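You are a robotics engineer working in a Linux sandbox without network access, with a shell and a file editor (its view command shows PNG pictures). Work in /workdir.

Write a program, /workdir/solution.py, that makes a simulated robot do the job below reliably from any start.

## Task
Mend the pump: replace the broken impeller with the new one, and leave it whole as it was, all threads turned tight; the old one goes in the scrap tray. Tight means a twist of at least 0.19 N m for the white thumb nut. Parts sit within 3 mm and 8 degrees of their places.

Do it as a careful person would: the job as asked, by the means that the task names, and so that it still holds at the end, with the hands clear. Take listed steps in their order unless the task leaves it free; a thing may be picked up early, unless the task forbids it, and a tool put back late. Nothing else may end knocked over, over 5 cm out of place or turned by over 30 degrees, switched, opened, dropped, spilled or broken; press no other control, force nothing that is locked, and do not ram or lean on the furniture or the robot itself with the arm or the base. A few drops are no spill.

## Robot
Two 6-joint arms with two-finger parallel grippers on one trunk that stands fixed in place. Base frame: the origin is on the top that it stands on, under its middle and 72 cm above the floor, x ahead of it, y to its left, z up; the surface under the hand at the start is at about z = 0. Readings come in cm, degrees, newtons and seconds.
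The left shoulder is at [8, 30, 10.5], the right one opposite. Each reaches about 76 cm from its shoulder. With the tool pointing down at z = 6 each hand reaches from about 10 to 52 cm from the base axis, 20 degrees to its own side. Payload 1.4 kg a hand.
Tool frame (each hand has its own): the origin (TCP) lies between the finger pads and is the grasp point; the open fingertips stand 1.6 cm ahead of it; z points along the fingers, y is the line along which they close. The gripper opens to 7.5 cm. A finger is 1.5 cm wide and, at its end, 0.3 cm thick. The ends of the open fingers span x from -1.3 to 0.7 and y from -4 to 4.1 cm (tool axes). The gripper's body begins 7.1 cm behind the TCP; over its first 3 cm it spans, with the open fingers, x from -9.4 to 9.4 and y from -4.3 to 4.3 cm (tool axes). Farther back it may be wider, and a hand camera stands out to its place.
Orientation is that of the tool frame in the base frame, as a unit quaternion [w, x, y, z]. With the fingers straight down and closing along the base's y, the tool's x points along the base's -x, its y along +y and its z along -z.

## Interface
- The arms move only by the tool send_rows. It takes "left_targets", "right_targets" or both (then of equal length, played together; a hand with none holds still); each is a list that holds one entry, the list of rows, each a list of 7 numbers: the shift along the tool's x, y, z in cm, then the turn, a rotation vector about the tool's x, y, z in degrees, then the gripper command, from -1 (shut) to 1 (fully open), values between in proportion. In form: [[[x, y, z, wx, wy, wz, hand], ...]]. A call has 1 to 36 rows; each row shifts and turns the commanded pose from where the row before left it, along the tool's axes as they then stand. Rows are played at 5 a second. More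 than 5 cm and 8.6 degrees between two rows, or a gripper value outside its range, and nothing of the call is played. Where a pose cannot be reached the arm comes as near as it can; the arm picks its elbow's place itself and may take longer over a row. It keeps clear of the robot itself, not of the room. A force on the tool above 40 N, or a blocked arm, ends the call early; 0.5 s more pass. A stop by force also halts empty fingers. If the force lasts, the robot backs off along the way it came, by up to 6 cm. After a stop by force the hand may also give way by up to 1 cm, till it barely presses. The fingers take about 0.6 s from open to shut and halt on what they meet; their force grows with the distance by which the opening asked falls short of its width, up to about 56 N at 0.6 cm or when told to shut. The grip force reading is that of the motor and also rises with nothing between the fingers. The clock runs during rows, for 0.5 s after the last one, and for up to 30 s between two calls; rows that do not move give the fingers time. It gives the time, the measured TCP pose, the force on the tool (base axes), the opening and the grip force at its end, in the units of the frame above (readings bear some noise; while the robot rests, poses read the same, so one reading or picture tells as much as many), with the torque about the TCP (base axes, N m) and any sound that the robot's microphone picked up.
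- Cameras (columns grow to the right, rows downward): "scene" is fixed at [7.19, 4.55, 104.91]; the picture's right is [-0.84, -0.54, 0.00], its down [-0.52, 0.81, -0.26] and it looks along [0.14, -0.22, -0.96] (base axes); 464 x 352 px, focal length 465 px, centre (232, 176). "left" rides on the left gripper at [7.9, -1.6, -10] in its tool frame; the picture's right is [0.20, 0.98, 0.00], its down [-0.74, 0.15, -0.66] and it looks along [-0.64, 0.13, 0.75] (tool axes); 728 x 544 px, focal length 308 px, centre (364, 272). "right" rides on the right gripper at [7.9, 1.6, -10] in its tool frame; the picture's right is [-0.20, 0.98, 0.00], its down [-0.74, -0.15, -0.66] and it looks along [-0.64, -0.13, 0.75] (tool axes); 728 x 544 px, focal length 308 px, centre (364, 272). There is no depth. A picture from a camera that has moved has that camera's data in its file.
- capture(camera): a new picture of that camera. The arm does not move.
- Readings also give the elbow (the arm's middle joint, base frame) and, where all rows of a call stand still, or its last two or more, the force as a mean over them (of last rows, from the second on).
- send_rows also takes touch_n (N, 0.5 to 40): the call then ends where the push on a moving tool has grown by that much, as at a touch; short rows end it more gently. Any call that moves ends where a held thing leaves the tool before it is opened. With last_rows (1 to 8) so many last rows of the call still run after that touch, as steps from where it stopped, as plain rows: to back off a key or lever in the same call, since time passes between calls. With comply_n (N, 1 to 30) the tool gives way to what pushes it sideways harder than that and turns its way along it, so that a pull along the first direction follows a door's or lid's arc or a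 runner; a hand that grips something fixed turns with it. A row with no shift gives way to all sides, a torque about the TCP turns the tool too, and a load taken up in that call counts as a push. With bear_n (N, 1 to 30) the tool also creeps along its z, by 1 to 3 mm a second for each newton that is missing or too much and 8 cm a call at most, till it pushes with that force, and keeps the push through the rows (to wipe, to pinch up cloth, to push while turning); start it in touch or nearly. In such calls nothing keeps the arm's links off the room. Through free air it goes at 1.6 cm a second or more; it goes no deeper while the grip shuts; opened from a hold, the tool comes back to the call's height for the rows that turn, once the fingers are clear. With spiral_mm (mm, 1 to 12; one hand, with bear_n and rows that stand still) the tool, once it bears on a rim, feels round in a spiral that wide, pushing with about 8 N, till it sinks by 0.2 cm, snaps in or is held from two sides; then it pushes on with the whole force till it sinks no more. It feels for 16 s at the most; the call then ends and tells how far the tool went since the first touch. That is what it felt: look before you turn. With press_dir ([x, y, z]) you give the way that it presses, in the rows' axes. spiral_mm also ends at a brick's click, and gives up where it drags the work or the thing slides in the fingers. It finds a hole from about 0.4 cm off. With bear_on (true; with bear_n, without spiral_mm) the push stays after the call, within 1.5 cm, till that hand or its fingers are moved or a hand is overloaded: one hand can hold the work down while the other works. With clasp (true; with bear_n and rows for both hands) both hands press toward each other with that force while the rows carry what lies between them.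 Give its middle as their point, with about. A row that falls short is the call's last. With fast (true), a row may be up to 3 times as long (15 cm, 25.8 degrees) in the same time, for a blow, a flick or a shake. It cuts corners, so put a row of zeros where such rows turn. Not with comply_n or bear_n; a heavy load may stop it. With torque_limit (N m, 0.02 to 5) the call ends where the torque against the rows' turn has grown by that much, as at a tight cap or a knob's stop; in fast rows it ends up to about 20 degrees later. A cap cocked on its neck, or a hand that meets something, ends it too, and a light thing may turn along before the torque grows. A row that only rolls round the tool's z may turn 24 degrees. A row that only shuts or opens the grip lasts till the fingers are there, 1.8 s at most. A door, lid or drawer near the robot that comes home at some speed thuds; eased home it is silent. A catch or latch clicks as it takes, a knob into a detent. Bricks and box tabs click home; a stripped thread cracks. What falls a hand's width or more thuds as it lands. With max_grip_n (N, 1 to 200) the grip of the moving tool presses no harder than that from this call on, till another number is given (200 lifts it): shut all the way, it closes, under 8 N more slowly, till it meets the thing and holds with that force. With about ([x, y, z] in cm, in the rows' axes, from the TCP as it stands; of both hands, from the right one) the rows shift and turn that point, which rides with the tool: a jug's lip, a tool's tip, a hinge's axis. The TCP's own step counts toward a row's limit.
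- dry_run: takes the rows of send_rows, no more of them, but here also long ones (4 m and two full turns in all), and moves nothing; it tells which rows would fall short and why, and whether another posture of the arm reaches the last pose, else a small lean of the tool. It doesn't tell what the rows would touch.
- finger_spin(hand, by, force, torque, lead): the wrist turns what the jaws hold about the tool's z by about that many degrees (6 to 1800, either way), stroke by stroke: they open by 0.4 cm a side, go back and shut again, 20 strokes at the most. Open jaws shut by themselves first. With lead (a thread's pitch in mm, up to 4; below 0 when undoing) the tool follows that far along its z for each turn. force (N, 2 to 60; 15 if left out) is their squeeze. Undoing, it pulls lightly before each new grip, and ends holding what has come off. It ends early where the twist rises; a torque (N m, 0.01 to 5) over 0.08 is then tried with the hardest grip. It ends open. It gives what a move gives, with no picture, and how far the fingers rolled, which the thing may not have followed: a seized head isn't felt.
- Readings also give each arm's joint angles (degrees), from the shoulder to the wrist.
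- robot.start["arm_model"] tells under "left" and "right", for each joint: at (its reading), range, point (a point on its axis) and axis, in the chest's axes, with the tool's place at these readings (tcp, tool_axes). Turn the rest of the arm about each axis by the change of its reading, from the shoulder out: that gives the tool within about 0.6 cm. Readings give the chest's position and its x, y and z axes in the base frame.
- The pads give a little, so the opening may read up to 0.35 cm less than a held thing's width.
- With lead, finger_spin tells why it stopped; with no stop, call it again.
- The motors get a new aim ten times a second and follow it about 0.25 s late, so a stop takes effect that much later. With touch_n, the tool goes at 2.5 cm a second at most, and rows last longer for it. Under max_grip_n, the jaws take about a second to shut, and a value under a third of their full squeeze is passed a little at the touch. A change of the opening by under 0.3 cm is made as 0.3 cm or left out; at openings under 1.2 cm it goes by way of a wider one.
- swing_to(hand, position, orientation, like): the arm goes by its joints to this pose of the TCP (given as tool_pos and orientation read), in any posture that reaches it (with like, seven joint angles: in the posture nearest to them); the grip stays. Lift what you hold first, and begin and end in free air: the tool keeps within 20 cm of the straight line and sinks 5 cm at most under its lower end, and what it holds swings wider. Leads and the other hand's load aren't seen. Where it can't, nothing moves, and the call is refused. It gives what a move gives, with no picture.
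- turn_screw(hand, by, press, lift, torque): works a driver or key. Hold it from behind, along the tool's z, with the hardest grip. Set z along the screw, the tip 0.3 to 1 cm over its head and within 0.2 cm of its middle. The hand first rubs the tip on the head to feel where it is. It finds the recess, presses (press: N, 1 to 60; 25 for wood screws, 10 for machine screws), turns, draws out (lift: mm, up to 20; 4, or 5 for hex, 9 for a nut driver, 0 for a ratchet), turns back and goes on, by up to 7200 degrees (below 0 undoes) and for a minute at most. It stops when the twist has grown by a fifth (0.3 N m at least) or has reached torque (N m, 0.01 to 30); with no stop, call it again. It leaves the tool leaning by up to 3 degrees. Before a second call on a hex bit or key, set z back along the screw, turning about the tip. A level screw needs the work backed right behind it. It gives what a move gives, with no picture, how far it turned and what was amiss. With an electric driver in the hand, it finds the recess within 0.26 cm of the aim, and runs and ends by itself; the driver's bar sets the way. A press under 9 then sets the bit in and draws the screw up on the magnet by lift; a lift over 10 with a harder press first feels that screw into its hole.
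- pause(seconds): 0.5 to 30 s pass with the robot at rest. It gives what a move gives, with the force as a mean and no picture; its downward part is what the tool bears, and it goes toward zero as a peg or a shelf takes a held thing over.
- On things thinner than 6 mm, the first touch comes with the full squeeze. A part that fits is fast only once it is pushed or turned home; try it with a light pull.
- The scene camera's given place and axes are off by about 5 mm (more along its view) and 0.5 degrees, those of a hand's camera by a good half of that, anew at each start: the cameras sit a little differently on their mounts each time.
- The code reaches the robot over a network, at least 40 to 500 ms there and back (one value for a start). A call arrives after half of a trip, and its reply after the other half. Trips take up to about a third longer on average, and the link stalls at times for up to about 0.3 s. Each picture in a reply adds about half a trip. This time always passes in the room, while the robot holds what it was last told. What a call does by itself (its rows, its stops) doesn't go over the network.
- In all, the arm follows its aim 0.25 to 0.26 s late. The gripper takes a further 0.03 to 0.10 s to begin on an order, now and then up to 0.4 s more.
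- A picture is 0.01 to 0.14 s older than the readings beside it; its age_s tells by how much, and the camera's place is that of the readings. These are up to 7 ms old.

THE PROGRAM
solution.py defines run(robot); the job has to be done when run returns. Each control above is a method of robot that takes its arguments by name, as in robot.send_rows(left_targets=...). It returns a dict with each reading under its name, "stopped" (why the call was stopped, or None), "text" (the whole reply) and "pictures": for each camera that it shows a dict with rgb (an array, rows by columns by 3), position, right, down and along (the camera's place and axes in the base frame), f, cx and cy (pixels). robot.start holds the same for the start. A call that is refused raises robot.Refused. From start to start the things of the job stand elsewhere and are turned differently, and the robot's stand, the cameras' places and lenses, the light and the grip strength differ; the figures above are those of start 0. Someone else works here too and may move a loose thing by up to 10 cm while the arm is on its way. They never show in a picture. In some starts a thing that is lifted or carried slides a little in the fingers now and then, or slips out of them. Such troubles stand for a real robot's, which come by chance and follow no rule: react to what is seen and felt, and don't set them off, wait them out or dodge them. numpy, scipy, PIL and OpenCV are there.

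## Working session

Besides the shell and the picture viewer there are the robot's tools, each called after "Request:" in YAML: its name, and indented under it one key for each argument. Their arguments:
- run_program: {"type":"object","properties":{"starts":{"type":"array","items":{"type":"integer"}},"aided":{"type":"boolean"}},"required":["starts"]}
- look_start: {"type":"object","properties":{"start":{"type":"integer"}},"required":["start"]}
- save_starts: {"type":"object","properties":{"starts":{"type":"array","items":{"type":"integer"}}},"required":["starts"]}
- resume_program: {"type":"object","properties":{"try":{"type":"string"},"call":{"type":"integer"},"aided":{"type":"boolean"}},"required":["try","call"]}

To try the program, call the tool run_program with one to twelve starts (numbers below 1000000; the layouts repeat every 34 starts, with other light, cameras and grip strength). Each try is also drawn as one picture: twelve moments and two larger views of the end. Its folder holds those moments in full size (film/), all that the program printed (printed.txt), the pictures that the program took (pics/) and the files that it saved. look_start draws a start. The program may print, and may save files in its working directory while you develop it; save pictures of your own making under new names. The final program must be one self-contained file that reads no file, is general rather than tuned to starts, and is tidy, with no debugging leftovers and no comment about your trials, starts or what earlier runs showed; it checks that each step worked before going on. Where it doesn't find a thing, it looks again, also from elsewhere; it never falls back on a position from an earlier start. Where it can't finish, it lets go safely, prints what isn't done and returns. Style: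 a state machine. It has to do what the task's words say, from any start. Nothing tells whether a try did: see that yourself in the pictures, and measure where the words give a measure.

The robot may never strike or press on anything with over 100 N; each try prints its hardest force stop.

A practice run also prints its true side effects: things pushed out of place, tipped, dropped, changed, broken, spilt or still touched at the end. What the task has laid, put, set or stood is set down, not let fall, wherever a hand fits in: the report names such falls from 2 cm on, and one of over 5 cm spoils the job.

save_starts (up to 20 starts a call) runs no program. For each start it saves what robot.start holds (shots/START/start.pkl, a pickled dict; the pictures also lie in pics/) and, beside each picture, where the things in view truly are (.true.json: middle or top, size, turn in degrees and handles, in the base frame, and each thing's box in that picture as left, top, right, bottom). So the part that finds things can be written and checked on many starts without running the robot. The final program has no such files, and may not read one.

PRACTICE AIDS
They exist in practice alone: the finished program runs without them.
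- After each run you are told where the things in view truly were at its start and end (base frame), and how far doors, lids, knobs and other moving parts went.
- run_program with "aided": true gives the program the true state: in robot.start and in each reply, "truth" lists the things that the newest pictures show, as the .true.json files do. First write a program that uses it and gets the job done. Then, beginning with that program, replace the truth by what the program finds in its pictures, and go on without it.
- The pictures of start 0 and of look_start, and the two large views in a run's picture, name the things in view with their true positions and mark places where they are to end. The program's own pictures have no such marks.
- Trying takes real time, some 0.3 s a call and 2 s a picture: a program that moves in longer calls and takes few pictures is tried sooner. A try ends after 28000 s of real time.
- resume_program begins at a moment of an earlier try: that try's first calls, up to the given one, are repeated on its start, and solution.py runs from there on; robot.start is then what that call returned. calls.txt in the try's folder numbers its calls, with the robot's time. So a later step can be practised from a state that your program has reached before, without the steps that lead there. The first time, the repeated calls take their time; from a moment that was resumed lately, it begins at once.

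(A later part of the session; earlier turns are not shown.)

```bash
cd /workdir && cat src/f3_fitter.py
```

```text
# ---------------------------------------------------------------- work on the pump

class Fitter(Handler):
    """It also takes the parts off the pump and fits them on again."""

    THREAD = 6 * 360  # degrees from a nut's seat to the end of its stud
    PITCH = 0.1
    TIGHT = 0.40      # N m as read; the wrist's own friction is about 0.07 of it

    def back_off(self):
        """Take the hand straight up from where a step has failed. A part that sticks in the pump is left there."""
        arm, part = self.arm, self.load
        if not part:
            arm.go(min(arm.gap + 1.5, 7.5))
        rise = self.bench.passing_height(self.grip[:2, 3]) + self.hang - self.grip[2, 3]
        if rise > 0 and self.move(shifted(arm.tool, (0, 0, rise)), 2, shift=0.5, touch_n=20) and part:
            if norm((arm.tool @ part.held - self.bench.pump @ part.seat)[:3, 3]) < part.entry + 0.3:
                self.leave_in_pump()

    # ---- the cover, the cap and the impellers

    def take_out(self, part):
        """Draw a part straight up out of the pump. For a cap that sits tight, the other hand holds the pump down."""
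        arm, bench = self.arm, self.bench
        z, clear = part.seat[2, 3] + part.hold, 13.0 + part.hold
        yaws = [self.outward(bench.pump[:3, 3]) + roll for roll in self.ROLLS]
        yaws = (yaw for yaw in yaws if self.can_reach(bench.pump[:2, 3], (z, clear), yaw))
        yaw = next((yaw for yaw in yaws
                    if part is not bench.cap or self.other.way_to_rim(gripping(*bench.pump[:2, 3], z, yaw))), None)
        if yaw is None:
            raise Trouble(f"the {part.name} is out of reach")
        arm.go(part.width + 2.0)
        self.come_over((0, 0), bench.ceiling, yaw)
        self.glide(gripping(*bench.pump[:2, 3], z + 1, yaw), 3, shift=1.5)
        self.see_pump()
        x, y, floor = bench.pump[:3, 3]
        arm.settle(gripping(x, y, floor + z + part.proud, yaw), 0.12, 1.0)
        self.shut_on(part, shifted(bench.pump @ part.seat, (0, 0, part.proud)))
        part.proud = 0.0
        free = self.draws(1.5, 14)
        if not free and part is bench.cap:
            with self.other.holding_pump_down():
                free = self.draws(2.4, 33)
        if not free:
            self.leave_in_pump()
            raise Trouble(f"the {part.name} does not come out")
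        self.glide(gripping(x, y, floor + clear, yaw), 3, shift=0.6)
        self.see_load(arm.look())

    def draws(self, rise, force):
        """Pull the load up by this much, with no more than this force; whether it came."""
        before = self.arm.tool
        stop = self.move(shifted(before, (0, 0, rise)), 2, shift=0.12, touch_n=force)
        log("drawn", self.arm)
        if stop:
            self.move(before, 2, shift=0.3)
        return not stop

    def way_to_rim(self, other_tool):
        """Tool poses that lay the shut fingers on the housing's rim, between two studs and clear of the other arm."""
        pump, obstacle = self.bench.pump, self.other.arm.body(self.other.arm.solve(other_tool))
        options = []
        for turn, lean, roll in product(range(-50, 51, 10), (64, 73), (-90, -72, 72, 90)):
            yaw = self.outward(pump[:3, 3]) + turn
            tips = shifted(upright(*polar(-2.8, yaw), RIM, yaw), pump[:3, 3]) @ pose(turn=(0, -lean, 0))
            tool = tips @ FLIP @ pose((0, 0, -1.6), (0, 0, roll))
            aside = min(norm(apply(inv(pump) @ tool, (-1.2, 0, -1.4))[:2] - stud) for stud in STUDS)
            if aside > 2.3 and (room := self.room(tool, obstacle)) > 2:
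                options.append((min(room, 3.5) + 2 * min(aside, 3.5) + abs(roll) / 90, tool))
        for _, tool in sorted(options, key=lambda option: -option[0]):
            way = self.curve(self.folded_pose(self.widest), shifted(tool @ pose((0, 0, -5)), (0, 0, 1.2)))
            if all(self.room(step, obstacle) > 2 for step in way[::-1]):
                return [*way, tool]
        return None

    @contextmanager
    def holding_pump_down(self):
        """Press on the housing's rim with the shut fingers, while the other hand pulls."""
        arm, bench = self.arm, self.bench
        pump, way = bench.pump, self.way_to_rim(self.other.arm.read)
        if way is None:
            raise Trouble("there is no room to hold the pump down")
        if arm.mount is None:
            self.check_camera()
            self.park()
        self.swing_folded(self.widest)
        try:
            self.glide(0.0, *way[:-1], 4, turn=14)
            self.see_pump(learn=True)
            rim = shifted(way[-1], (bench.pump - pump)[:3, 3])
            self.glide(shifted(rim, (0, 0, 1.2)), 2, shift=1.5)
            self.move(12, bear_n=20, press_dir=self.downward, bear_on=True)
            log("holding", (offset(rim, arm.tool), arm.force, arm.reply["text"][-300:]))
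            if norm((arm.tool - rim)[:3, 3]) > 1.8:
                raise Trouble("the fingers have missed the pump's rim")
            yield
        finally:
            bench.pump, arm.command = pump, arm.read.copy()
            if norm((arm.tool - way[-1])[:3, 3]) < 5:
                self.move(shifted(arm.tool, (0, 0, 1.5)), 1, shift=0.5)
            reached = np.argmin([norm((arm.tool - tool)[:3, 3]) for tool in way[:-1]])
            self.glide(*way[reached::-1], self.folded_pose(self.widest), 7.5, turn=14)
            self.park()

    def come_over(self, point, z, yaw):
        """Bring the empty hand over a point of the pump, as a picture from there shows it."""
        for _ in range(3):
            spot = apply(self.bench.pump, (*point[:2], 0))[:2]
            self.travel(gripping(*spot, z, yaw))
            self.see_pump(learn=True)
            if norm(apply(self.bench.pump, (*point[:2], 0))[:2] - spot) < 1.0:
                return
        raise Moved("the pump does not stay in its place")

    def over(self, goal, height):
        """The tool pose that holds the load this high over a pose in the pump."""
        return shifted(self.bench.pump @ goal, (0, 0, height)) @ inv(self.load.held)

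    def height_over(self, goal):
        return float((self.arm.tool @ self.load.held - self.bench.pump @ goal)[2, 3])

    def bring(self):
        """Carry the load over its seat; gives the nearest pose in the pump in which it fits."""
        part, bench = self.load, self.bench
        seat = bench.pump @ part.seat
        facing = yaw_of(gripping(0, 0, 0, self.outward(seat[:3, 3])) @ part.held) - yaw_of(seat)
        goals = [part.seat @ upright(0, 0, 0, facing + wrap(-facing, part.period) + k * part.period)
                 for k in (0, -1, 1, -2, 2, -3, 3)]
        top = bench.ceiling - part.seat[2, 3]
        goal = next((g for g in goals if self.is_free(self.over(g, 0)) and self.is_free(self.over(g, top))), goals[0])
        outside = [tool for tool in self.best_route(self.over(goal, top))
                   if norm((tool @ part.held - bench.pump)[:2, 3]) > part.radius + 7]
        if outside and not part.small:
            self.travel(outside[-1], 2)
            self.check_load()
        self.travel(self.over(goal, top))
        self.see_pump(self.check_load(), learn=True)
        return goal

    def line_up(self, goal):
        """Hold the load just over its stud or shaft, by pictures that show both."""
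        arm, height = self.arm, self.load.entry + 0.35
        self.glide(self.over(goal, height + 0.5), 2, shift=1.5)
        for _ in range(4):
            arm.settle(self.over(goal, height))
            self.see_pump(self.check_load())
            log("lined", (offset(self.bench.pump @ goal, arm.tool @ self.load.held), arm.reply["clock"]))
            if norm((self.over(goal, height) - arm.tool)[:2, 3]) < 0.1:
                break

    def press(self, goal, force, seconds, **options):
        """Push the load straight down; gives its height over the goal."""
        self.move(int(5 * seconds), bear_n=force, press_dir=self.downward, **options)
        log("press", self.arm)
        log("height", round(self.height_over(goal), 2))
        return self.height_over(goal)

    def enter(self, goal):
        """Bring the load down onto its stud or shaft, feeling round for it if need be; whether it went on."""
        entry = self.load.entry
        self.line_up(goal)
        if self.press(goal, 5, 1.4) > entry - 0.1:
            self.press(goal, 8, 1, spiral_mm=4)
        if self.height_over(goal) < entry - 0.1:
            return True
        self.move(shifted(self.arm.aim, (0, 0, 0.9)), 2, shift=0.3)
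        return False

    def fit_in(self, push):
        """Put the load on its shaft or studs and push it home."""
        part = self.load
        goal = self.bring()
        if not any(self.enter(goal) for _ in range(3)):
            raise Trouble(f"the {part.name} does not go on")
        if self.press(goal, push, 1.5 + 0.6 * self.height_over(goal)) > 0.35:
            self.press(goal, min(push + 6, 30), 1, spiral_mm=2)
        if self.height_over(goal) > 0.5:
            raise Trouble(f"the {part.name} does not go home")
        self.leave_in_pump()

    def leave_in_pump(self):
        part, arm = self.load, self.arm
        part.fitted, part.berth, self.load = True, None, None
        arm.go(part.width + 1.6, 1, shifted(arm.aim, (0, 0, part.height - part.hold + 0.8)), 4, shift=1.5)

    def is_home(self, part):
        """See from over a fitted part how far it stands proud of its seat."""
        view = self.arm.look()
        self.see_pump(view)
        seat, steps = self.bench.pump @ part.seat, spread_over(z=np.arange(-0.2, part.entry + 0.4, 0.1))
        fit = view.find(part.outline, seat, (0.05, 0.05, 1, 1, 1, 3), 0, steps)
        log("seated", view, fit)
        log("proud", offset(seat, fit.place))
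        part.proud = max(offset(seat, fit.place)[2], 0.0) if fit.score > 0.4 else 0.0
        return fit.score > 0.4 and part.proud < 0.2

    # ---- the thumb nuts

    def stud(self, nut):
        """The point at which the fingertips hold a nut on its stud."""
        rise = self.PITCH * np.clip(nut.undone, 0, self.THREAD) / 360
        return apply(self.bench.pump @ nut.seat, (0, 0, nut.hold + rise))

    def swing(self, nut):
        """The least, middle and greatest yaw at which the hand can turn a nut on its stud."""
        centre = self.stud(nut)
        middle = self.best_yaw(centre, (8.7, 13.8))
        if middle is None:
            raise Trouble(f"{nut.name} is out of reach")
        ends = []
        for way in (-10, 10):
            yaw = middle
            while abs(yaw + way - self.outward(centre)) < 101 and self.can_reach(centre, (8.7, 10.6), yaw + way):
                yaw += way
            ends.append(yaw)
        if ends[1] - ends[0] < 30:
            raise Trouble(f"there is no room to turn {nut.name}")
        return ends[0], middle, ends[1]

    def yaw_about(self, centre):
        """The hand's yaw, counted from the direction of a point from the arm's foot."""
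        return self.outward(centre) + wrap(yaw_of(self.grip) - self.outward(centre))

    def arc(self, centre, z, yaw, rate, start=None):
        """Tool poses round an upright line to this height and yaw, from the hand's own or the start's."""
        start = start or (self.grip[2, 3], self.yaw_about(centre))
        count = int(np.ceil(abs(yaw - start[1]) / rate + 1e-6))
        return [gripping(*centre[:2], *step) for step in np.linspace(start, (z, yaw), count + 1)[1:]]

    def stroke(self, nut, start, end, look=False, rate=14, **options):
        """Turn the open hand to the yaw start, grip the nut and turn it to the yaw end; gives why it stopped."""
        centre = self.stud(nut)
        ready = [3.9, *self.arc(centre, centre[2], start, 22), 2]
        if look:
            self.glide(*ready, 2, turn=24)
            self.see_pump()
            centre = self.stud(nut)
            ready = [gripping(*centre, start)]
        rise = self.PITCH * (end - start) / 360
        turning = [*self.arc(centre, centre[2] + rise, end, rate, (centre[2], start)), 1]
        if options:
            self.glide(*ready, 0.0, turn=24)
            stop = self.move(*turning, turn=rate + 0.4, **options)
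        else:
            stop = self.glide(*ready, 0.0, *turning, turn=24)
        log("stroke", self.arm)
        if abs(self.arm.gap - nut.width) > 0.35:
            raise Trouble(f"the fingers did not get {nut.name}")
        nut.undone += self.yaw_about(centre) - start
        return stop

    def comes_off(self):
        """Pull lightly on the gripped nut; whether it follows."""
        before, aim = self.grip[2, 3], self.arm.aim
        for lift, least in ((0.45, 0.2), (0.9, 0.55)):
            self.move(shifted(aim, (0, 0, lift + before - (aim @ inv(LEANING))[2, 3])), 2, shift=0.25)
            log("pull", self.arm)
            if self.grip[2, 3] - before < least:
                self.move(aim)
                return False
        return True

    def reach_down_to(self, nut, middle, yaw):
        """Bring the open fingers round a nut on its stud, at this yaw."""
        self.arm.go(4.0)
        self.come_over(nut.seat[:2, 3], 12.5, middle)
        centre = self.stud(nut)
        self.glide(*self.arc(centre, 10.8, yaw, 20), 2, turn=24)
        self.glide(gripping(*centre, yaw), 1, shift=1)

    def unscrew(self, nut):
        """Turn a nut off its stud and lift it."""
        low, middle, high = self.swing(nut)
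        self.reach_down_to(nut, middle, low)
        for count in range(int(1.5 * self.THREAD / (high - low))):
            self.stroke(nut, low, high, look=count % 4 == 1)
            if nut.undone > self.THREAD - 280 and self.comes_off():
                break
        else:
            raise Trouble(f"{nut.name} does not come off")
        nut.fitted, nut.undone, self.load = False, self.THREAD, nut
        nut.held = nut.gripped = inv(LEANING) @ upright(0, 0, -nut.hold)
        centre, z = self.stud(nut), self.grip[2, 3] + 0.5
        self.glide(gripping(*centre[:2], z, high), *self.arc(centre, 13.8, middle, 14, (z, high)), 1, turn=24)

    def start_thread(self):
        """Set the nut in the hand on its stud and turn it till it holds."""
        nut, arm = self.load, self.arm
        low, middle, high = self.swing(nut)
        start, end = min(middle + 60, high), max(middle - 60, low)
        self.bring()
        for _ in range(4):
            self.glide(*self.arc(self.stud(nut), 10.8, start, 14), 2, turn=24)
            if not self.enter(nut.seat @ upright(0, 0, 0, yaw_of(arm.tool @ nut.held) - yaw_of(self.bench.pump))):
                continue
            axis = pose((arm.tool @ nut.held)[:3, 3])
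            turns = [upright(0, 0, self.PITCH * angle / 360 - 0.1, angle)
                     for angle in np.linspace(0, end - start, int((start - end) / 12) + 1)]
            self.move(*(axis @ turn @ inv(axis) @ arm.aim for turn in turns), 1, turn=24)
            log("started", arm)
            if not self.comes_off():
                nut.fitted, nut.berth, nut.undone, self.load = True, None, self.THREAD + end - start, None
                return
        raise Trouble(f"{nut.name} does not take its thread")

    def run_down(self, nut):
        """Turn a started nut till it bears on the cover."""
        low, _, high = self.swing(nut)
        for count in range(int(1.5 * self.THREAD / (high - low))):
            rate = 8 if nut.undone - (high - low) < 320 else 14
            if self.stroke(nut, high, low, count % 4 == 0, rate, torque_limit=0.25):
                log("undone", round(nut.undone))
                return
        raise Trouble(f"{nut.name} does not come to its seat")

    def tighten(self, nut):
        """Turn a seated nut on in small steps till the wrist feels it tight."""
        arm = self.arm
        low, middle, high = self.swing(nut)
        start = min(max(middle + 20, low + 70), high)
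        self.stroke(nut, start, start - 4, rate=4)
        centre = self.stud(nut)
        for yaw in np.arange(start - 8, low - 1, -3.0):
            self.move(gripping(*centre, yaw), 1)
            log("twist", arm)
            if arm.torque[2] > self.TIGHT:
                break
        else:
            raise Trouble(f"{nut.name} does not get tight")
        arm.go(4.0, 1, gripping(*centre[:2], centre[2] + 2.2, yaw), 4, shift=1.5)
```

```bash
cd /workdir && cat src/g_job.py; cat build.sh; cat dev/hook.py
```

```text
# ---------------------------------------------------------------- the job, as a state machine

class Job:
    """Each state is a method that does one step, checks it and gives the next state.

    When a step fails, the recovery states bring hands and parts into order and then take it up again.
    """

    TRIES = 7

    def __init__(self, robot):
        self.robot, self.bench = robot, Bench()
        self.workers = [Fitter(Arm(robot, side), self.bench) for side in ("right", "left")]
        self.main, self.helper = self.workers
        self.main.other, self.helper.other = self.helper, self.main
        self.done = set()           # the parts that are where they are to end
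        self.surveyed = False       # whether the pump and the trays are known to be where they were seen
        self.state = self.survey
        self.step = self.fetch_spare  # the state of the job itself that is due
        self.failures = 0

    def run(self):
        while self.state:
            log("STATE", self)
            try:
                working = self.state == self.step
                self.state = self.state()
                if working:
                    self.step, self.failures = self.state, 0
            except (Trouble, self.robot.Refused) as trouble:
                print(f"{self.state.__name__}: {trouble}")
                self.surveyed &= not isinstance(trouble, Moved)
                self.failures += 1
                self.state = self.back_off if self.failures < self.TRIES else self.give_up

    def use(self, worker):
        """Make way for an arm."""
        worker.other.park()
        worker.unfold()
        worker.check_camera()
        return worker

    def fetch(self, part, worker, for_pump=True):
        """Have an arm pick a part up; if it lies beyond that arm's reach, the other sets it nearer."""
        self.bring_near(part, worker)
        self.use(worker).pick_up(part, for_pump)

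    def bring_near(self, part, worker):
        if not worker.reaches(part.spot, part):
            self.use(worker.other).pick_up(part, for_pump=False)
            worker.other.lay_down(worker)

    # ---- getting ready

    def survey(self):
        """Find the things on the table, moving the arms where they hide one."""
        bench, first = self.bench, self.bench.leaflet is None or self.bench.shelf is None
        missing = [bench.find_pump, bench.scrap.find, bench.spares.find] + [bench.find_leaflet] * first
        for worker, inward in [(None, 0), *((worker, inward) for inward in (0, 30, 60) for worker in self.workers)]:
            if worker and (worker.arm.side == "right" or bench.shelf is not None):
                worker.stand_by(inward, 20)
            for camera in ["scene"] + ([worker.arm.side] if inward else []):
                view = View(self.robot.capture(camera=camera)["pictures"][camera])
                missing = [find for find in missing if not find(view)]
                if first:
                    bench.place_shelf()
                if not missing:
                    return self.get_ready
        raise Moved("the pump, the leaflet or a tray is not to be seen")

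    def get_ready(self):
        """Give the pump to the nearer arm, and calibrate that arm on it."""
        bench, from_afar = self.bench, self.bench.pump
        self.main, self.helper = sorted(self.workers, key=lambda w: norm(bench.pump[:2, 3] - w.arm.base))
        for worker in self.workers:
            worker.waiting = worker.arm.body(worker.arm.solve(worker.folded_pose(worker.rest_azimuth)))
        self.use(self.main).calibrate()
        shift = (*(bench.pump - from_afar)[:2, 3], 0)
        for tray in (bench.scrap, bench.spares):
            tray.place = shifted(tray.place, shift) if norm(shift) < 3.5 else tray.place
        if bench.new.gripped is None:
            bench.new.place = bench.spares.place @ pose((0, 0, Tray.FLOOR))
        self.surveyed = True
        return self.put_in_order

    def scrap_spot(self, worker):
        """A spot in the scrap tray that this arm reaches, or None."""
        centre = self.bench.scrap.place[:2, 3]
        spots = (centre - polar(nearer, worker.outward(centre)) for nearer in (0, 2))
        return next((spot for spot in spots if worker.reaches(spot, self.bench.old)), None)

    def fetch_spare(self):
        """Get the new impeller within the main arm's reach, and plan where the other parts will lie."""
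        bench = self.bench
        self.bring_near(bench.new, self.main)
        self.use(self.main)
        if self.scrap_spot(self.main) is None:
            self.main.free_spot(bench.old, self.helper)
        for part in (bench.cover, *bench.nuts, bench.cap):
            self.main.free_spot(part)
            log("berth", part.berth)
        return self.take_off_nut

    # ---- taking the pump apart

    def take_off_nut(self):
        nut = next((nut for nut in self.bench.nuts if nut.fitted), None)
        if nut is None:
            return self.take_off_cover
        self.use(self.main).unscrew(nut)
        self.main.lay_down()
        return self.take_off_nut

    def lay_aside(self, part, other=None):
        if part.fitted:
            self.use(self.main).take_out(part)
            self.main.lay_down(other)

    def take_off_cover(self):
        self.lay_aside(self.bench.cover)
        return self.take_off_cap

    def take_off_cap(self):
        self.lay_aside(self.bench.cap)
        return self.scrap_old_impeller

    def scrap_old_impeller(self):
        old, tray = self.bench.old, self.bench.scrap
        worker = next((w for w in (self.main, self.helper) if self.scrap_spot(w) is not None), None)
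        if worker is None:
            raise Moved("the scrap tray is out of reach")
        if worker is self.helper:
            self.lay_aside(old, self.helper)
        if old.fitted:
            self.use(worker).take_out(old)
        elif not tray.holds(old):
            self.fetch(old, worker, for_pump=False)
        for _ in range(3):
            if worker.load:
                spot = self.scrap_spot(worker)
                if spot is None or not tray.find(worker.hold_over(spot)):
                    raise Moved("the scrap tray is not where it was")
                if outside_box(tray.place, (*spot, 0), 2.8, 2.8) < 0:
                    worker.set_down(spot)
        if worker.load or not tray.holds(old):
            raise Trouble("the old impeller is not in the scrap tray")
        self.done.add(old)
        return self.fit_new_impeller

    # ---- putting it together

    def put_on(self, part, push):
        if part.fitted:
            self.use(self.main).take_out(part)
            self.main.lay_down()
        self.fetch(part, self.main)
        self.main.fit_in(push)
        if not self.main.is_home(part):
            raise Trouble(f"the {part.name} is not home")
        self.done.add(part)

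    def fit_new_impeller(self):
        self.put_on(self.bench.new, 8)
        return self.fit_cap

    def fit_cap(self):
        self.put_on(self.bench.cap, 28)
        return self.fit_cover

    def fit_cover(self):
        self.put_on(self.bench.cover, 8)
        return self.screw_on_nut

    def screw_on_nut(self):
        nut = next((nut for nut in self.bench.nuts if nut not in self.done), None)
        if nut is None:
            return self.stand_clear
        main = self.use(self.main)
        if nut.fitted and self.failures > 2:
            main.unscrew(nut)
            main.lay_down()
        if nut.fitted:
            main.reach_down_to(nut, *main.swing(nut)[1:])
        else:
            self.fetch(nut, main)
            main.start_thread()
        main.run_down(nut)
        main.tighten(nut)
        if not main.is_home(nut) and nut.undone > 300:
            raise Trouble(f"{nut.name} is not home")
        self.done.add(nut)
        return self.screw_on_nut

    def stand_clear(self):
        for worker in self.workers:
            worker.park()
        print("The pump is mended.")

    # ---- when a step has failed

    def back_off(self):
        for worker in self.workers:
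            if worker.arm.mount is not None and not worker.parked:
                worker.back_off()
        return self.put_in_order if self.surveyed else self.survey

    def put_in_order(self):
        """Empty the hands, find any lost part, and take it out of the way if it lies on the pump or in a tray."""
        bench = self.bench
        for worker in self.workers:
            if worker.load:
                self.use(worker).lay_down()
        for part in bench.parts:
            if part.lost:
                workers = sorted(self.workers, key=lambda w: w.parked)
                if not any(self.use(worker).search(part) for worker in workers):
                    raise Trouble(f"the {part.name} is not to be found")
            tray = {bench.old: bench.scrap, bench.new: bench.spares}.get(part)
            if part.fallen and part.place is not None and bench.floor(part.spot) > 0 and not (tray and tray.holds(part)):
                self.fetch(part, self.main, for_pump=False)
                self.main.lay_down()
        return self.step

    def give_up(self):
        """Set down what the hands hold, take them away and say what is left to do."""
        for worker in self.workers:
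            if worker.arm.mount is None:
                continue
            with suppress(Trouble, self.robot.Refused):
                if worker.load:
                    worker.back_off()
                if worker.load:
                    worker.lay_down()
            with suppress(Trouble, self.robot.Refused):
                if worker.load:
                    worker.let_down(self.bench.floor(worker.grip[:2, 3]))
                worker.back_off()
                worker.park()
        left = [part.name for part in self.bench.parts if part not in self.done]
        print(f"Stopped at {self.step.__name__}. Not done: {', '.join(left) or 'taking the hands away'}.")


def run(robot):
    Job(robot).run()
#!/bin/bash
# ./build.sh            -> final solution.py (log lines stripped)
# ./build.sh x1 x2 ...  -> dev solution.py (core + hook + dev files)
cd /workdir
cat src/*.py > dev/core.py
cat dev/core.py dev/hook.py > dev/lib.py
if [ $# -gt 0 ]; then cat dev/lib.py > solution.py; for f in "$@"; do cat dev/$f.py >> solution.py; done
else grep -vE '^\s*log\(' dev/core.py | python3 -c "import sys;print(sys.stdin.read().rstrip())" > solution.py; fi
python3 -c "import ast;ast.parse(open('solution.py').read())"
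import pickle as _pk
np.set_printoptions(suppress=True,precision=2,linewidth=220)
def f6(T): return '(%.2f %.2f %.2f | %.1f %.1f %.1f)'%(*T[:3,3],*(np.degrees([np.arctan2(-T[1,2],abs(T[2,2])),np.arctan2(T[0,2],abs(T[2,2]))])),yaw_of(T if T[2,2]>0 else T@FLIP))
_STD=('clock','left_','right_','chest','text','truth','pictures','stopped',"right joints","left joints")
def st(a,tag=''):
    r=a.reply; ex={k:v for k,v in r.items() if not k.startswith(_STD)}
    print(f"{tag} t={r['clock']} #{_N[0]} tool={f6(a.tool)} F={a.force} Tq={a.torque} gap={a.gap} gf={r[a.side+'_finger_force']} J={a.joints[[3,5]]} stop={r['stopped']} {ex or ''}")
_N=[0]; _LOG=[]
class Spy:
    def __init__(s,r): s._r=r; s.start=r.start; s.Refused=r.Refused; s.truth=r.start.get('truth')
    def __getattr__(s,n):
        f=getattr(s._r,n)
        def g(**k):
            _N[0]+=1; o=f(**k)
            _pk.dump((_N[0],n,k,{a:b for a,b in o.items() if a not in('pictures','text')},{c:{a:b for a,b in p.items() if a!='rgb'} for c,p in o.get('pictures',{}).items()}),open('calls.pk','ab'))
            if o.get('truth'): s.truth=o['truth']
            return o
        return g
def tr(robot,*names):
    print('   truth:','; '.join(f"{t['name']} {t['centre']} y{t['yaw']} t{t.get('tilt')}" for t in robot.truth if 'centre' in t and any(n in t['name'] for n in names)))
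def draw(v,items,sc=2):
    im=cv2.resize(v.rgb,None,fx=sc,fy=sc,interpolation=cv2.INTER_CUBIC)
    for o,T in items:
        _,u,n=v.trace(o,T)
        for p in u: cv2.circle(im,(int(round((p[0]+.5)*sc-.5)),int(round((p[1]+.5)*sc-.5))),1,(255,0,255),-1)
    return im
def keep(v,tag,**k):
    _pk.dump(dict(picture=dict(rgb=v.rgb,f=v.f,cx=v.centre[0]+.5,cy=v.centre[1]+.5),camera=v.camera,tool=v.tool,gap=v.gap,**k),open(f'v{_N[0]:03d}_{tag}.pkl','wb'))
    cv2.imwrite(f'v{_N[0]:03d}_{tag}.png',v.rgb[...,::-1])
def loadv(f):
    d=_pk.load(open(f,'rb')); return View(d['picture'],d['camera'],d['tool'],d['gap']),d
def save(n,im): cv2.imwrite(n,im[...,::-1])
_SPY=[None]
def _spy(): return _SPY[0]
Spy.__reduce_ex__=lambda s,p:(_spy,())
def tshort(names=None,near=None):
    T=_SPY[0].truth or []
    return ' '.join(f"{t['name'].split()[-1] if 'impeller' not in t['name'] else t['name'][:3]}{t['centre']}y{t['yaw']:.0f}t{t.get('tilt')}".replace(', ',',') for t in T if 'centre' in t and 'leaflet' not in t['name'] and (near is None or norm(np.array(t['centre'][:2])-near[:2])<3.0))
KEEP=[True]
def log(tag,x=None,fit=None,shape=None):
    if isinstance(x,View):
        print(f"  #{_N[0]} see {tag} {fit.score:.2f} n={fit.count} {f6(fit.place)} | {tshort(near=fit.place[:3,3])}" if fit else f"  #{_N[0]} pic {tag}")
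        if KEEP[0]: keep(x,tag.replace(' ','_'),P=fit.place if fit else None)
    elif isinstance(x,Arm):
        r=x.reply; G=x.tool@inv(LEANING); C=x.aim@inv(LEANING)
        ex={k:v for k,v in r.items() if not k.startswith(_STD)}
        print(f"  #{_N[0]} t={r['clock']} {tag} {f6(G)} lag={C[:3,3]-G[:3,3]} F={x.force} Tz={x.torque[2]} gap={x.gap} {(r['stopped'] or '')[:70]} {ex or ''} | {tshort(near=G[:3,3])}")
    elif type(x).__name__=='Job':
        print(f"== {x.state.__name__} #{_N[0]} t={x.main.arm.reply['clock']}"); checkpoint(x,x.state.__name__,False)
    else: print(f"  #{_N[0]} {tag}",'' if x is None else x)
def checkpoint(obj,tag,say=True):
    import sys,types
    m=sys.modules['sol']=types.ModuleType('sol')
    for n,o in list(globals().items()):
        if isinstance(o,(type,types.FunctionType)) and o.__module__ in('<run_path>','sol'): o.__module__='sol'; setattr(m,n,o)
    _pk.dump((obj,_N[0]),open(f'state_{_N[0]:03d}_{tag}.pk','wb'))
def restore(robot,blob):
    import base64,zlib,io
    class U(_pk.Unpickler):
        def find_class(s,m,n): return globals()[{'Worker':'Fitter'}.get(n,n)] if m=='sol' else super().find_class(m,n)
    obj,_N[0]=U(io.BytesIO(zlib.decompress(base64.b64decode(blob)))).load(); return obj
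```

```bash
cd /workdir && cat dev/xa.py dev/calls.py; for s in 340 361 372 60; do echo "=== $s"; awk '/== take_off_cap/{f=1} f{print; n++} n>22{exit}' runs/022_start$s/log.txt | cut -c1-260; done
```

```text
import sys as _sys
def run(robot):
    _out=_sys.stdout; f=open('log.txt','w')
    class Tee:
        def write(s,t): f.write(t); f.flush(); s.buf+=t; *L,s.buf=s.buf.split('\n'); [_out.write(l[:200]+'\n') for l in L if not l.startswith(('  ','=='))]
        def flush(s): pass
    t=_sys.stdout=Tee(); t.buf=''
    robot=_SPY[0]=Spy(robot); job=None
    if 'BLOBS' in globals() and robot.start['clock']>1:
        key=min(BLOBS,key=lambda c:abs(c-robot.start['clock'])); job=restore(robot,BLOBS[key]); B=Bench()
        for p,q in zip(job.bench.parts,B.parts):
            for k,v in vars(q).items():
                if k not in ('fitted','berth','place','held','gripped','lost','fallen','undone','proud','period') or not hasattr(p,k): setattr(p,k,v)
        for p,q in ((job.bench.scrap,B.scrap),(job.bench.spares,B.spares)): p.height,p.coloured=q.height,q.coloured
        if "shelf" not in vars(job.bench):
            job.bench.place_shelf()
            for w in job.workers: w.waiting=w.arm.body(w.arm.solve(w.folded_pose(w.rest_azimuth))); w.parked=False
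        if not hasattr(job,'step'):
            job.step,job.surveyed,job.done=job.state,True,set(job.tight); job.main.parked,job.helper.parked=False,True
            for n in job.bench.nuts: n.undone=0 if n.fitted else 2160
        for w in job.workers:
            if w.arm.sightings and isinstance(w.arm.sightings[0][2],str):
                w.arm.sightings=[(j,T,E[2,3],np.array([0,0,12,4,4,0.])) for j,T,n,E in w.arm.sightings]
    job=job or Job(robot)
    if 'TRIES' in globals(): Job.TRIES=TRIES
    try: experiment(job,robot) if 'experiment' in globals() else job.run()
    finally: _sys.stdout=_out
import pickle,sys,numpy as np
np.set_printoptions(suppress=True,precision=1,linewidth=220)
def load(d):
    f=open(d+'/calls.pk','rb'); out=[]
    while True:
        try: out.append(pickle.load(f))
        except EOFError: return out
if __name__=='__main__':
    d,a,b=sys.argv[1],int(sys.argv[2]),int(sys.argv[3])
    for n,name,k,o,p in load(d):
        if a<=n<=b and name=='send_rows':
            s='right' if 'right_targets' in k else 'left'
            ex={x:v for x,v in o.items() if not x.startswith(('clock','left_','right_','chest','text','truth','pictures','stopped'))}
            print(n,o['clock'],s[0],len(k[s+'_targets'][0]),{x:v for x,v in k.items() if 'targets' not in x},o[s+'_tool_pos'],np.array(o[s+'_joint angles'])[[0,1,3,4,5,6]],o[s+'_force'],o[s+'_finger_gap'],(o['stopped'] or '')[:60],str(ex)[:200] if ex else '')
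=== 340
== take_off_cap #134 t=398.2
  #137 see pump 0.87 n=209 (22.00 -16.53 0.09 | 0.0 0.1 -34.9) | body[21.5,-16.0,5.2]y-35t0 cap[21.5,-16.0,10.3]y-35t0 bro[21.5,-16.1,8.0]y-35t0
  #139 see pump 0.87 n=199 (21.96 -16.49 0.07 | -0.1 -0.0 -34.7) | body[21.5,-16.0,5.2]y-35t0 cap[21.5,-16.0,10.3]y-35t0 bro[21.5,-16.1,8.0]y-35t0
  #142 t=410.3 shut (21.98 -16.49 9.99 | 0.0 0.1 40.5) lag=[-0.04  0.2   0.1 ] F=[-0.8 -0.3  1.5] Tz=-0.03 gap=1.54   | body[21.5,-16.0,5.2]y-35t0 cap[21.5,-16.0,10.3]y-34t0 bro[21.5,-16.1,8.0]y-35t0
  #143 t=411.9 drawn (21.99 -16.58 10.09 | -0.1 0.3 40.3) lag=[0. 0. 0.] F=[ 0.9 -0.2  2.1] Tz=-0.01 gap=1.54 stopped in row 5 (right hand): the force on the tool changed by as muc {'heard': 'pop'} | body[21.5,-16.0,5.2]y-35t0 cap[21.5,-16.1,10.4]y-35t0 bro[21
  #149 fingers (0.98, array([ 0.15, -0.03,  0.1 ]))
  #154 see pump 0.42 n=256 (30.06 -30.74 1.00 | -0.6 0.7 -36.3) | 
take_off_cap: the pump is not where it was
== back_off #156 t=413.1
== survey #157 t=445.5
  #158 scene pump [(0.48, '(20.49 -15.83 -0.34 | -0.2 -0.1 -34.4)')]
  #158 scrap tray (0.65, 0.65, array([[  0.98,  -0.17,   0.  ,  22.  ],
       [  0.17,   0.98,   0.  , -38.  ],
       [  0.  ,   0.  ,   1.  ,   0.  ],
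       [  0.  ,   0.  ,   0.  ,   1.  ]]))
  #158 spares tray (1.06, 0.82, array([[ 0.97, -0.26,  0.  , 23.  ],
       [ 0.26,  0.97,  0.  , 13.5 ],
       [ 0.  ,  0.  ,  1.  ,  0.  ],
       [ 0.  ,  0.  ,  0.  ,  1.  ]]))
  #160 scene pump [(0.75, '(20.45 -15.85 -0.34 | -0.4 0.1 -34.4)')]
== get_ready #160 t=452.7
  #162 see first 0.84 n=225 (21.99 -16.46 0.07 | 0.1 0.1 -34.7) | body[21.5,-16.0,5.2]y-35t0 cap[19.9,-15.1,14.2]y-29t1 bro[21.5,-16.1,8.0]y-35t0
  #164 see first 0.89 n=226 (21.98 -16.69 -0.06 | -0.1 0.3 -33.4) | body[21.5,-16.0,5.2]y-35t0 cap[21.6,-15.5,14.3]y-104t1 bro[21.5,-16.1,8.0]y-35t0
=== 361
== take_off_cap #144 t=410.2
  #147 see pump 0.83 n=220 (23.72 -11.52 0.06 | 0.0 0.3 -135.4) | body[21.3,-11.5,5.2]y-136t0 cap[21.3,-11.5,10.3]y-136t0 bro[21.3,-11.5,8.0]y-136t0
  #149 see pump 0.82 n=202 (23.75 -11.44 0.09 | 0.3 -0.0 -135.6) | body[21.3,-11.5,5.2]y-136t0 cap[21.3,-11.5,10.3]y-136t0 bro[21.3,-11.5,8.0]y-136t0
  #152 t=422.1 shut (23.60 -11.50 9.86 | -0.1 0.1 46.3) lag=[ 0.08 -0.21  0.07] F=[1.2 1.9 2.3] Tz=0.01 gap=1.58   | body[21.3,-11.5,5.2]y-136t0 cap[21.3,-11.5,10.3]y-135t1 bro[21.3,-11.5,8.0]y-136t0
  #153 t=423.8 drawn (23.55 -11.48 9.88 | -0.3 0.1 46.4) lag=[0. 0. 0.] F=[1.2 2.1 0.5] Tz=-0.02 gap=1.58 stopped in row 5 (right hand): the force on the tool changed by as muc  | body[21.3,-11.5,5.2]y-136t0 cap[21.3,-11.5,10.3]y-135t1 bro[21.3,-11.5,8.0]y-136
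  #159 fingers (0.92, array([-0.13,  0.25,  0.29]))
  #164 see pump 0.50 n=210 (21.23 -27.82 1.06 | 5.2 -1.4 -135.2) | 
take_off_cap: the pump is not where it was
== back_off #166 t=424.9
== survey #167 t=457.4
  #168 scene pump [(0.66, '(20.97 -10.44 -0.40 | -0.0 -0.0 -135.0)')]
  #168 scrap tray (0.43, 0.29, array([[  1.,   0.,   0.,  25.],
       [  0.,   1.,   0., -41.],
       [  0.,   0.,   1.,   0.],
       [  0.,   0.,   0.,   1.]]))
  #168 spares tray (1.21, 0.84, array([[ 0.34, -0.94,  0.  , 23.  ],
       [ 0.94,  0.34,  0.  , 15.  ],
       [ 0.  ,  0.  ,  1.  ,  0.  ],
       [ 0.  ,  0.  ,  0.  ,  1.  ]]))
  #170 scrap tray (0.75, 0.59, array([[  0.98,  -0.17,   0.  ,  24.5 ],
       [  0.17,   0.98,   0.  , -40.  ],
       [  0.  ,   0.  ,   1.  ,   0.  ],
       [  0.  ,   0.  ,   0.  ,   1.  ]]))
=== 372
== take_off_cap #163 t=459.8
  #166 see pump 0.89 n=206 (17.26 -9.96 0.08 | 0.1 0.3 -147.8) | body[18.7,-10.0,5.2]y-147t0 cap[18.7,-10.0,10.3]y-147t0 bro[18.7,-9.9,8.0]y-147t0
  #168 see pump 0.87 n=190 (17.34 -10.00 0.08 | 0.2 0.2 -148.0) | body[18.7,-10.0,5.2]y-147t0 cap[18.7,-10.0,10.3]y-147t0 bro[18.7,-9.9,8.0]y-147t0
  #171 t=472.1 shut (17.39 -10.09 10.06 | -0.5 0.0 60.6) lag=[-0.24  0.02  0.07] F=[-0.5  1.5  2.7] Tz=-0.06 gap=1.55   | body[18.7,-10.0,5.2]y-147t0 cap[18.7,-10.0,10.3]y-147t0 bro[18.7,-9.9,8.0]y-147t0
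  #172 t=474.2 drawn (17.40 -10.08 10.06 | -1.0 0.2 60.5) lag=[0. 0. 0.] F=[-1.2 -2.   0.2] Tz=-0.03 gap=1.55 stopped in row 8 (right hand): the force on the tool changed by as muc  | body[18.7,-10.0,5.2]y-147t0 cap[18.7,-10.0,10.3]y-147t1 bro[18.7,-9.9,8.0]y-
  #176 see pump 0.63 n=211 (20.85 -15.43 -0.78 | 6.5 1.0 -147.5) | 
  #178 holding (array([ 0.19,  1.4 , -0.42, -4.7 ,  0.34,  1.01]), array([-12.8,  28.1,  23.1]), " 1.55\nright_finger_force: 58.1\nright_joint angles: [60.2, -14.4, 0.0, 117.2, 60.2, 91.4, 1.6]\nright_elbow: [3.7, -34.01, 36.07]\nleft joints allow a turn about
  #179 t=494.6 drawn (17.58 -9.97 12.38 | -0.1 -1.2 60.8) lag=[-0.15 -0.16  0.07] F=[ 0.2 -1.5 -2. ] Tz=-0.01 gap=1.55  {'heard': 'pop'} | body[19.1,-11.6,5.2]y-150t0 cap[18.9,-9.9,12.6]y-146t3 bro[19.1,-11.6,8.0]y-153t0
  #184 see load 0.78 n=36 (17.48 -9.93 12.85 | 0.8 -1.4 -148.0) | body[19.1,-11.6,5.2]y-150t0 cap[18.9,-9.9,13.5]y-146t3 bro[19.1,-11.6,8.0]y-153t0
  #184   firm (0.59, 0.59, array([-0.03, -0.01, -0.08, -0.54,  0.78, -0.  ]))
  #186 see load 0.80 n=35 (40.29 -8.51 2.60 | 0.4 -0.7 -176.5) | cap[41.8,-8.4,3.4]y-173t3
  #186   firm (0.67, 0.68, array([ 0.06,  0.05, -0.02,  0.66,  1.21,  0.  ]))
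  #188 t=517.5 touch (40.47 -8.46 0.53 | -0.1 -0.2 32.1) lag=[0. 0. 0.] F=[-0.5  0.3  1.3] Tz=0.0 gap=1.55 stopped in row 14 (right hand): the force on the tool changed by as mu  | cap[41.8,-8.3,0.8]y-172t2
  #190   warmth (1.71, 0.64)
  #190 see cap 0.60 n=55 (40.53 -8.41 0.05 | 0.0 -0.0 -176.5) | cap[41.8,-8.3,0.8]y-172t0
== scrap_old_impeller #190 t=519.9
  #193 see pump 0.88 n=214 (17.66 -11.65 0.08 | 0.1 0.4 -150.8) | body[19.1,-11.6,5.2]y-150t0 bro[19.1,-11.6,8.0]y-153t0
  #195 see pump 0.90 n=205 (17.70 -11.70 0.04 | 0.0 0.4 -151.0) | body[19.1,-11.6,5.2]y-150t0 bro[19.1,-11.6,8.0]y-153t0
  #197 see pump 0.88 n=182 (17.69 -11.75 0.02 | 0.1 0.4 -150.8) | body[19.1,-11.6,5.2]y-150t0 bro[19.1,-11.6,8.0]y-153t0
  #200 t=535.4 shut (17.74 -11.80 8.14 | -0.3 0.0 60.3) lag=[-0.06  0.03  0.16] F=[0.7 1.3 0.9] Tz=-0.05 gap=1.66   | body[19.1,-11.6,5.2]y-150t0 bro[19.1,-11.6,8.0]y-155t0
  #201 t=538.7 drawn (17.80 -11.82 9.47 | -0.4 0.2 60.2) lag=[-0.02 -0.03  0.17] F=[-0.8 -2.  -2.6] Tz=0.01 gap=1.66   | body[19.1,-11.6,5.2]y-150t0 bro[19.1,-11.6,9.3]y-155t0
  #203 see load 0.62 n=68 (17.97 -11.36 12.66 | -4.0 2.8 -150.9) | body[19.1,-11.6,5.2]y-150t0 bro[19.3,-11.4,14.4]y-152t3
  #203 slid (0.38, 0.47, array([-0.04, -0.01, -0.26,  2.32, -4.82, -0.02]))
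=== 60
== take_off_cap #139 t=440.8
  #142 see pump 0.87 n=206 (15.88 15.64 0.16 | 0.0 0.4 -148.4) | body[15.2,15.4,5.2]y-150t0 cap[15.2,15.4,10.3]y-150t0 bro[15.1,15.4,8.0]y-150t0
  #144 see pump 0.83 n=197 (16.04 15.67 0.09 | 0.2 -0.7 -148.1) | body[15.2,15.4,5.2]y-150t0 cap[15.2,15.4,10.3]y-150t0 bro[15.1,15.4,8.0]y-150t0
  #146 t=453.6 shut (15.91 15.63 10.08 | -0.2 0.3 -55.5) lag=[0.08 0.12 0.17] F=[ 0.7 -1.1  1.3] Tz=0.0 gap=1.61   | body[15.2,15.4,5.2]y-150t0 cap[15.2,15.4,10.3]y-150t0 bro[15.1,15.4,8.0]y-150t0
  #147 t=455.5 drawn (15.94 15.66 10.09 | -0.2 0.6 -55.4) lag=[0. 0. 0.] F=[ 0.8 -2.6 -0.4] Tz=0.0 gap=1.61 stopped in row 6 (left hand): the force on the tool changed by as much  | body[15.2,15.4,5.2]y-150t0 cap[15.2,15.4,10.3]y-150t0 bro[15.1,15.4,8.0]y-150t
  #153 fingers (0.93, array([-0.09, -0.03,  0.01]))
  #158 see pump 0.49 n=253 (6.43 26.89 1.22 | -6.2 -0.6 -145.4) | 
take_off_cap: the pump is not where it was
== back_off #160 t=456.9
== survey #161 t=492.9
  #162 scene pump [(0.35, '(14.45 -42.04 0.02 | 0.1 -0.1 85.7)')]
  #162 scrap tray (1.15, 0.94, array([[  1.  ,  -0.09,   0.  ,  17.5 ],
       [  0.09,   1.  ,   0.  , -15.5 ],
       [  0.  ,   0.  ,   1.  ,   0.  ],
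       [  0.  ,   0.  ,   0.  ,   1.  ]]))
  #162 spares tray (1.14, 0.81, array([[ 1.  , -0.09,  0.  , 19.  ],
       [ 0.09,  1.  ,  0.  , 38.  ],
       [ 0.  ,  0.  ,  1.  ,  0.  ],
       [ 0.  ,  0.  ,  0.  ,  1.  ]]))
  #166 scene pump [(0.34, '(54.39 -4.49 0.18 | -0.0 0.1 32.6)')]
  #168 scene pump [(0.43, '(14.15 16.09 0.10 | -0.2 0.2 -149.4)')]
  #170 scene pump [(0.42, '(14.15 16.09 0.08 | -0.1 0.1 -149.3)')]
  #171 scene pump [(0.24, '(40.51 -5.30 -0.10 | 0.1 -0.1 170.4)')]
```

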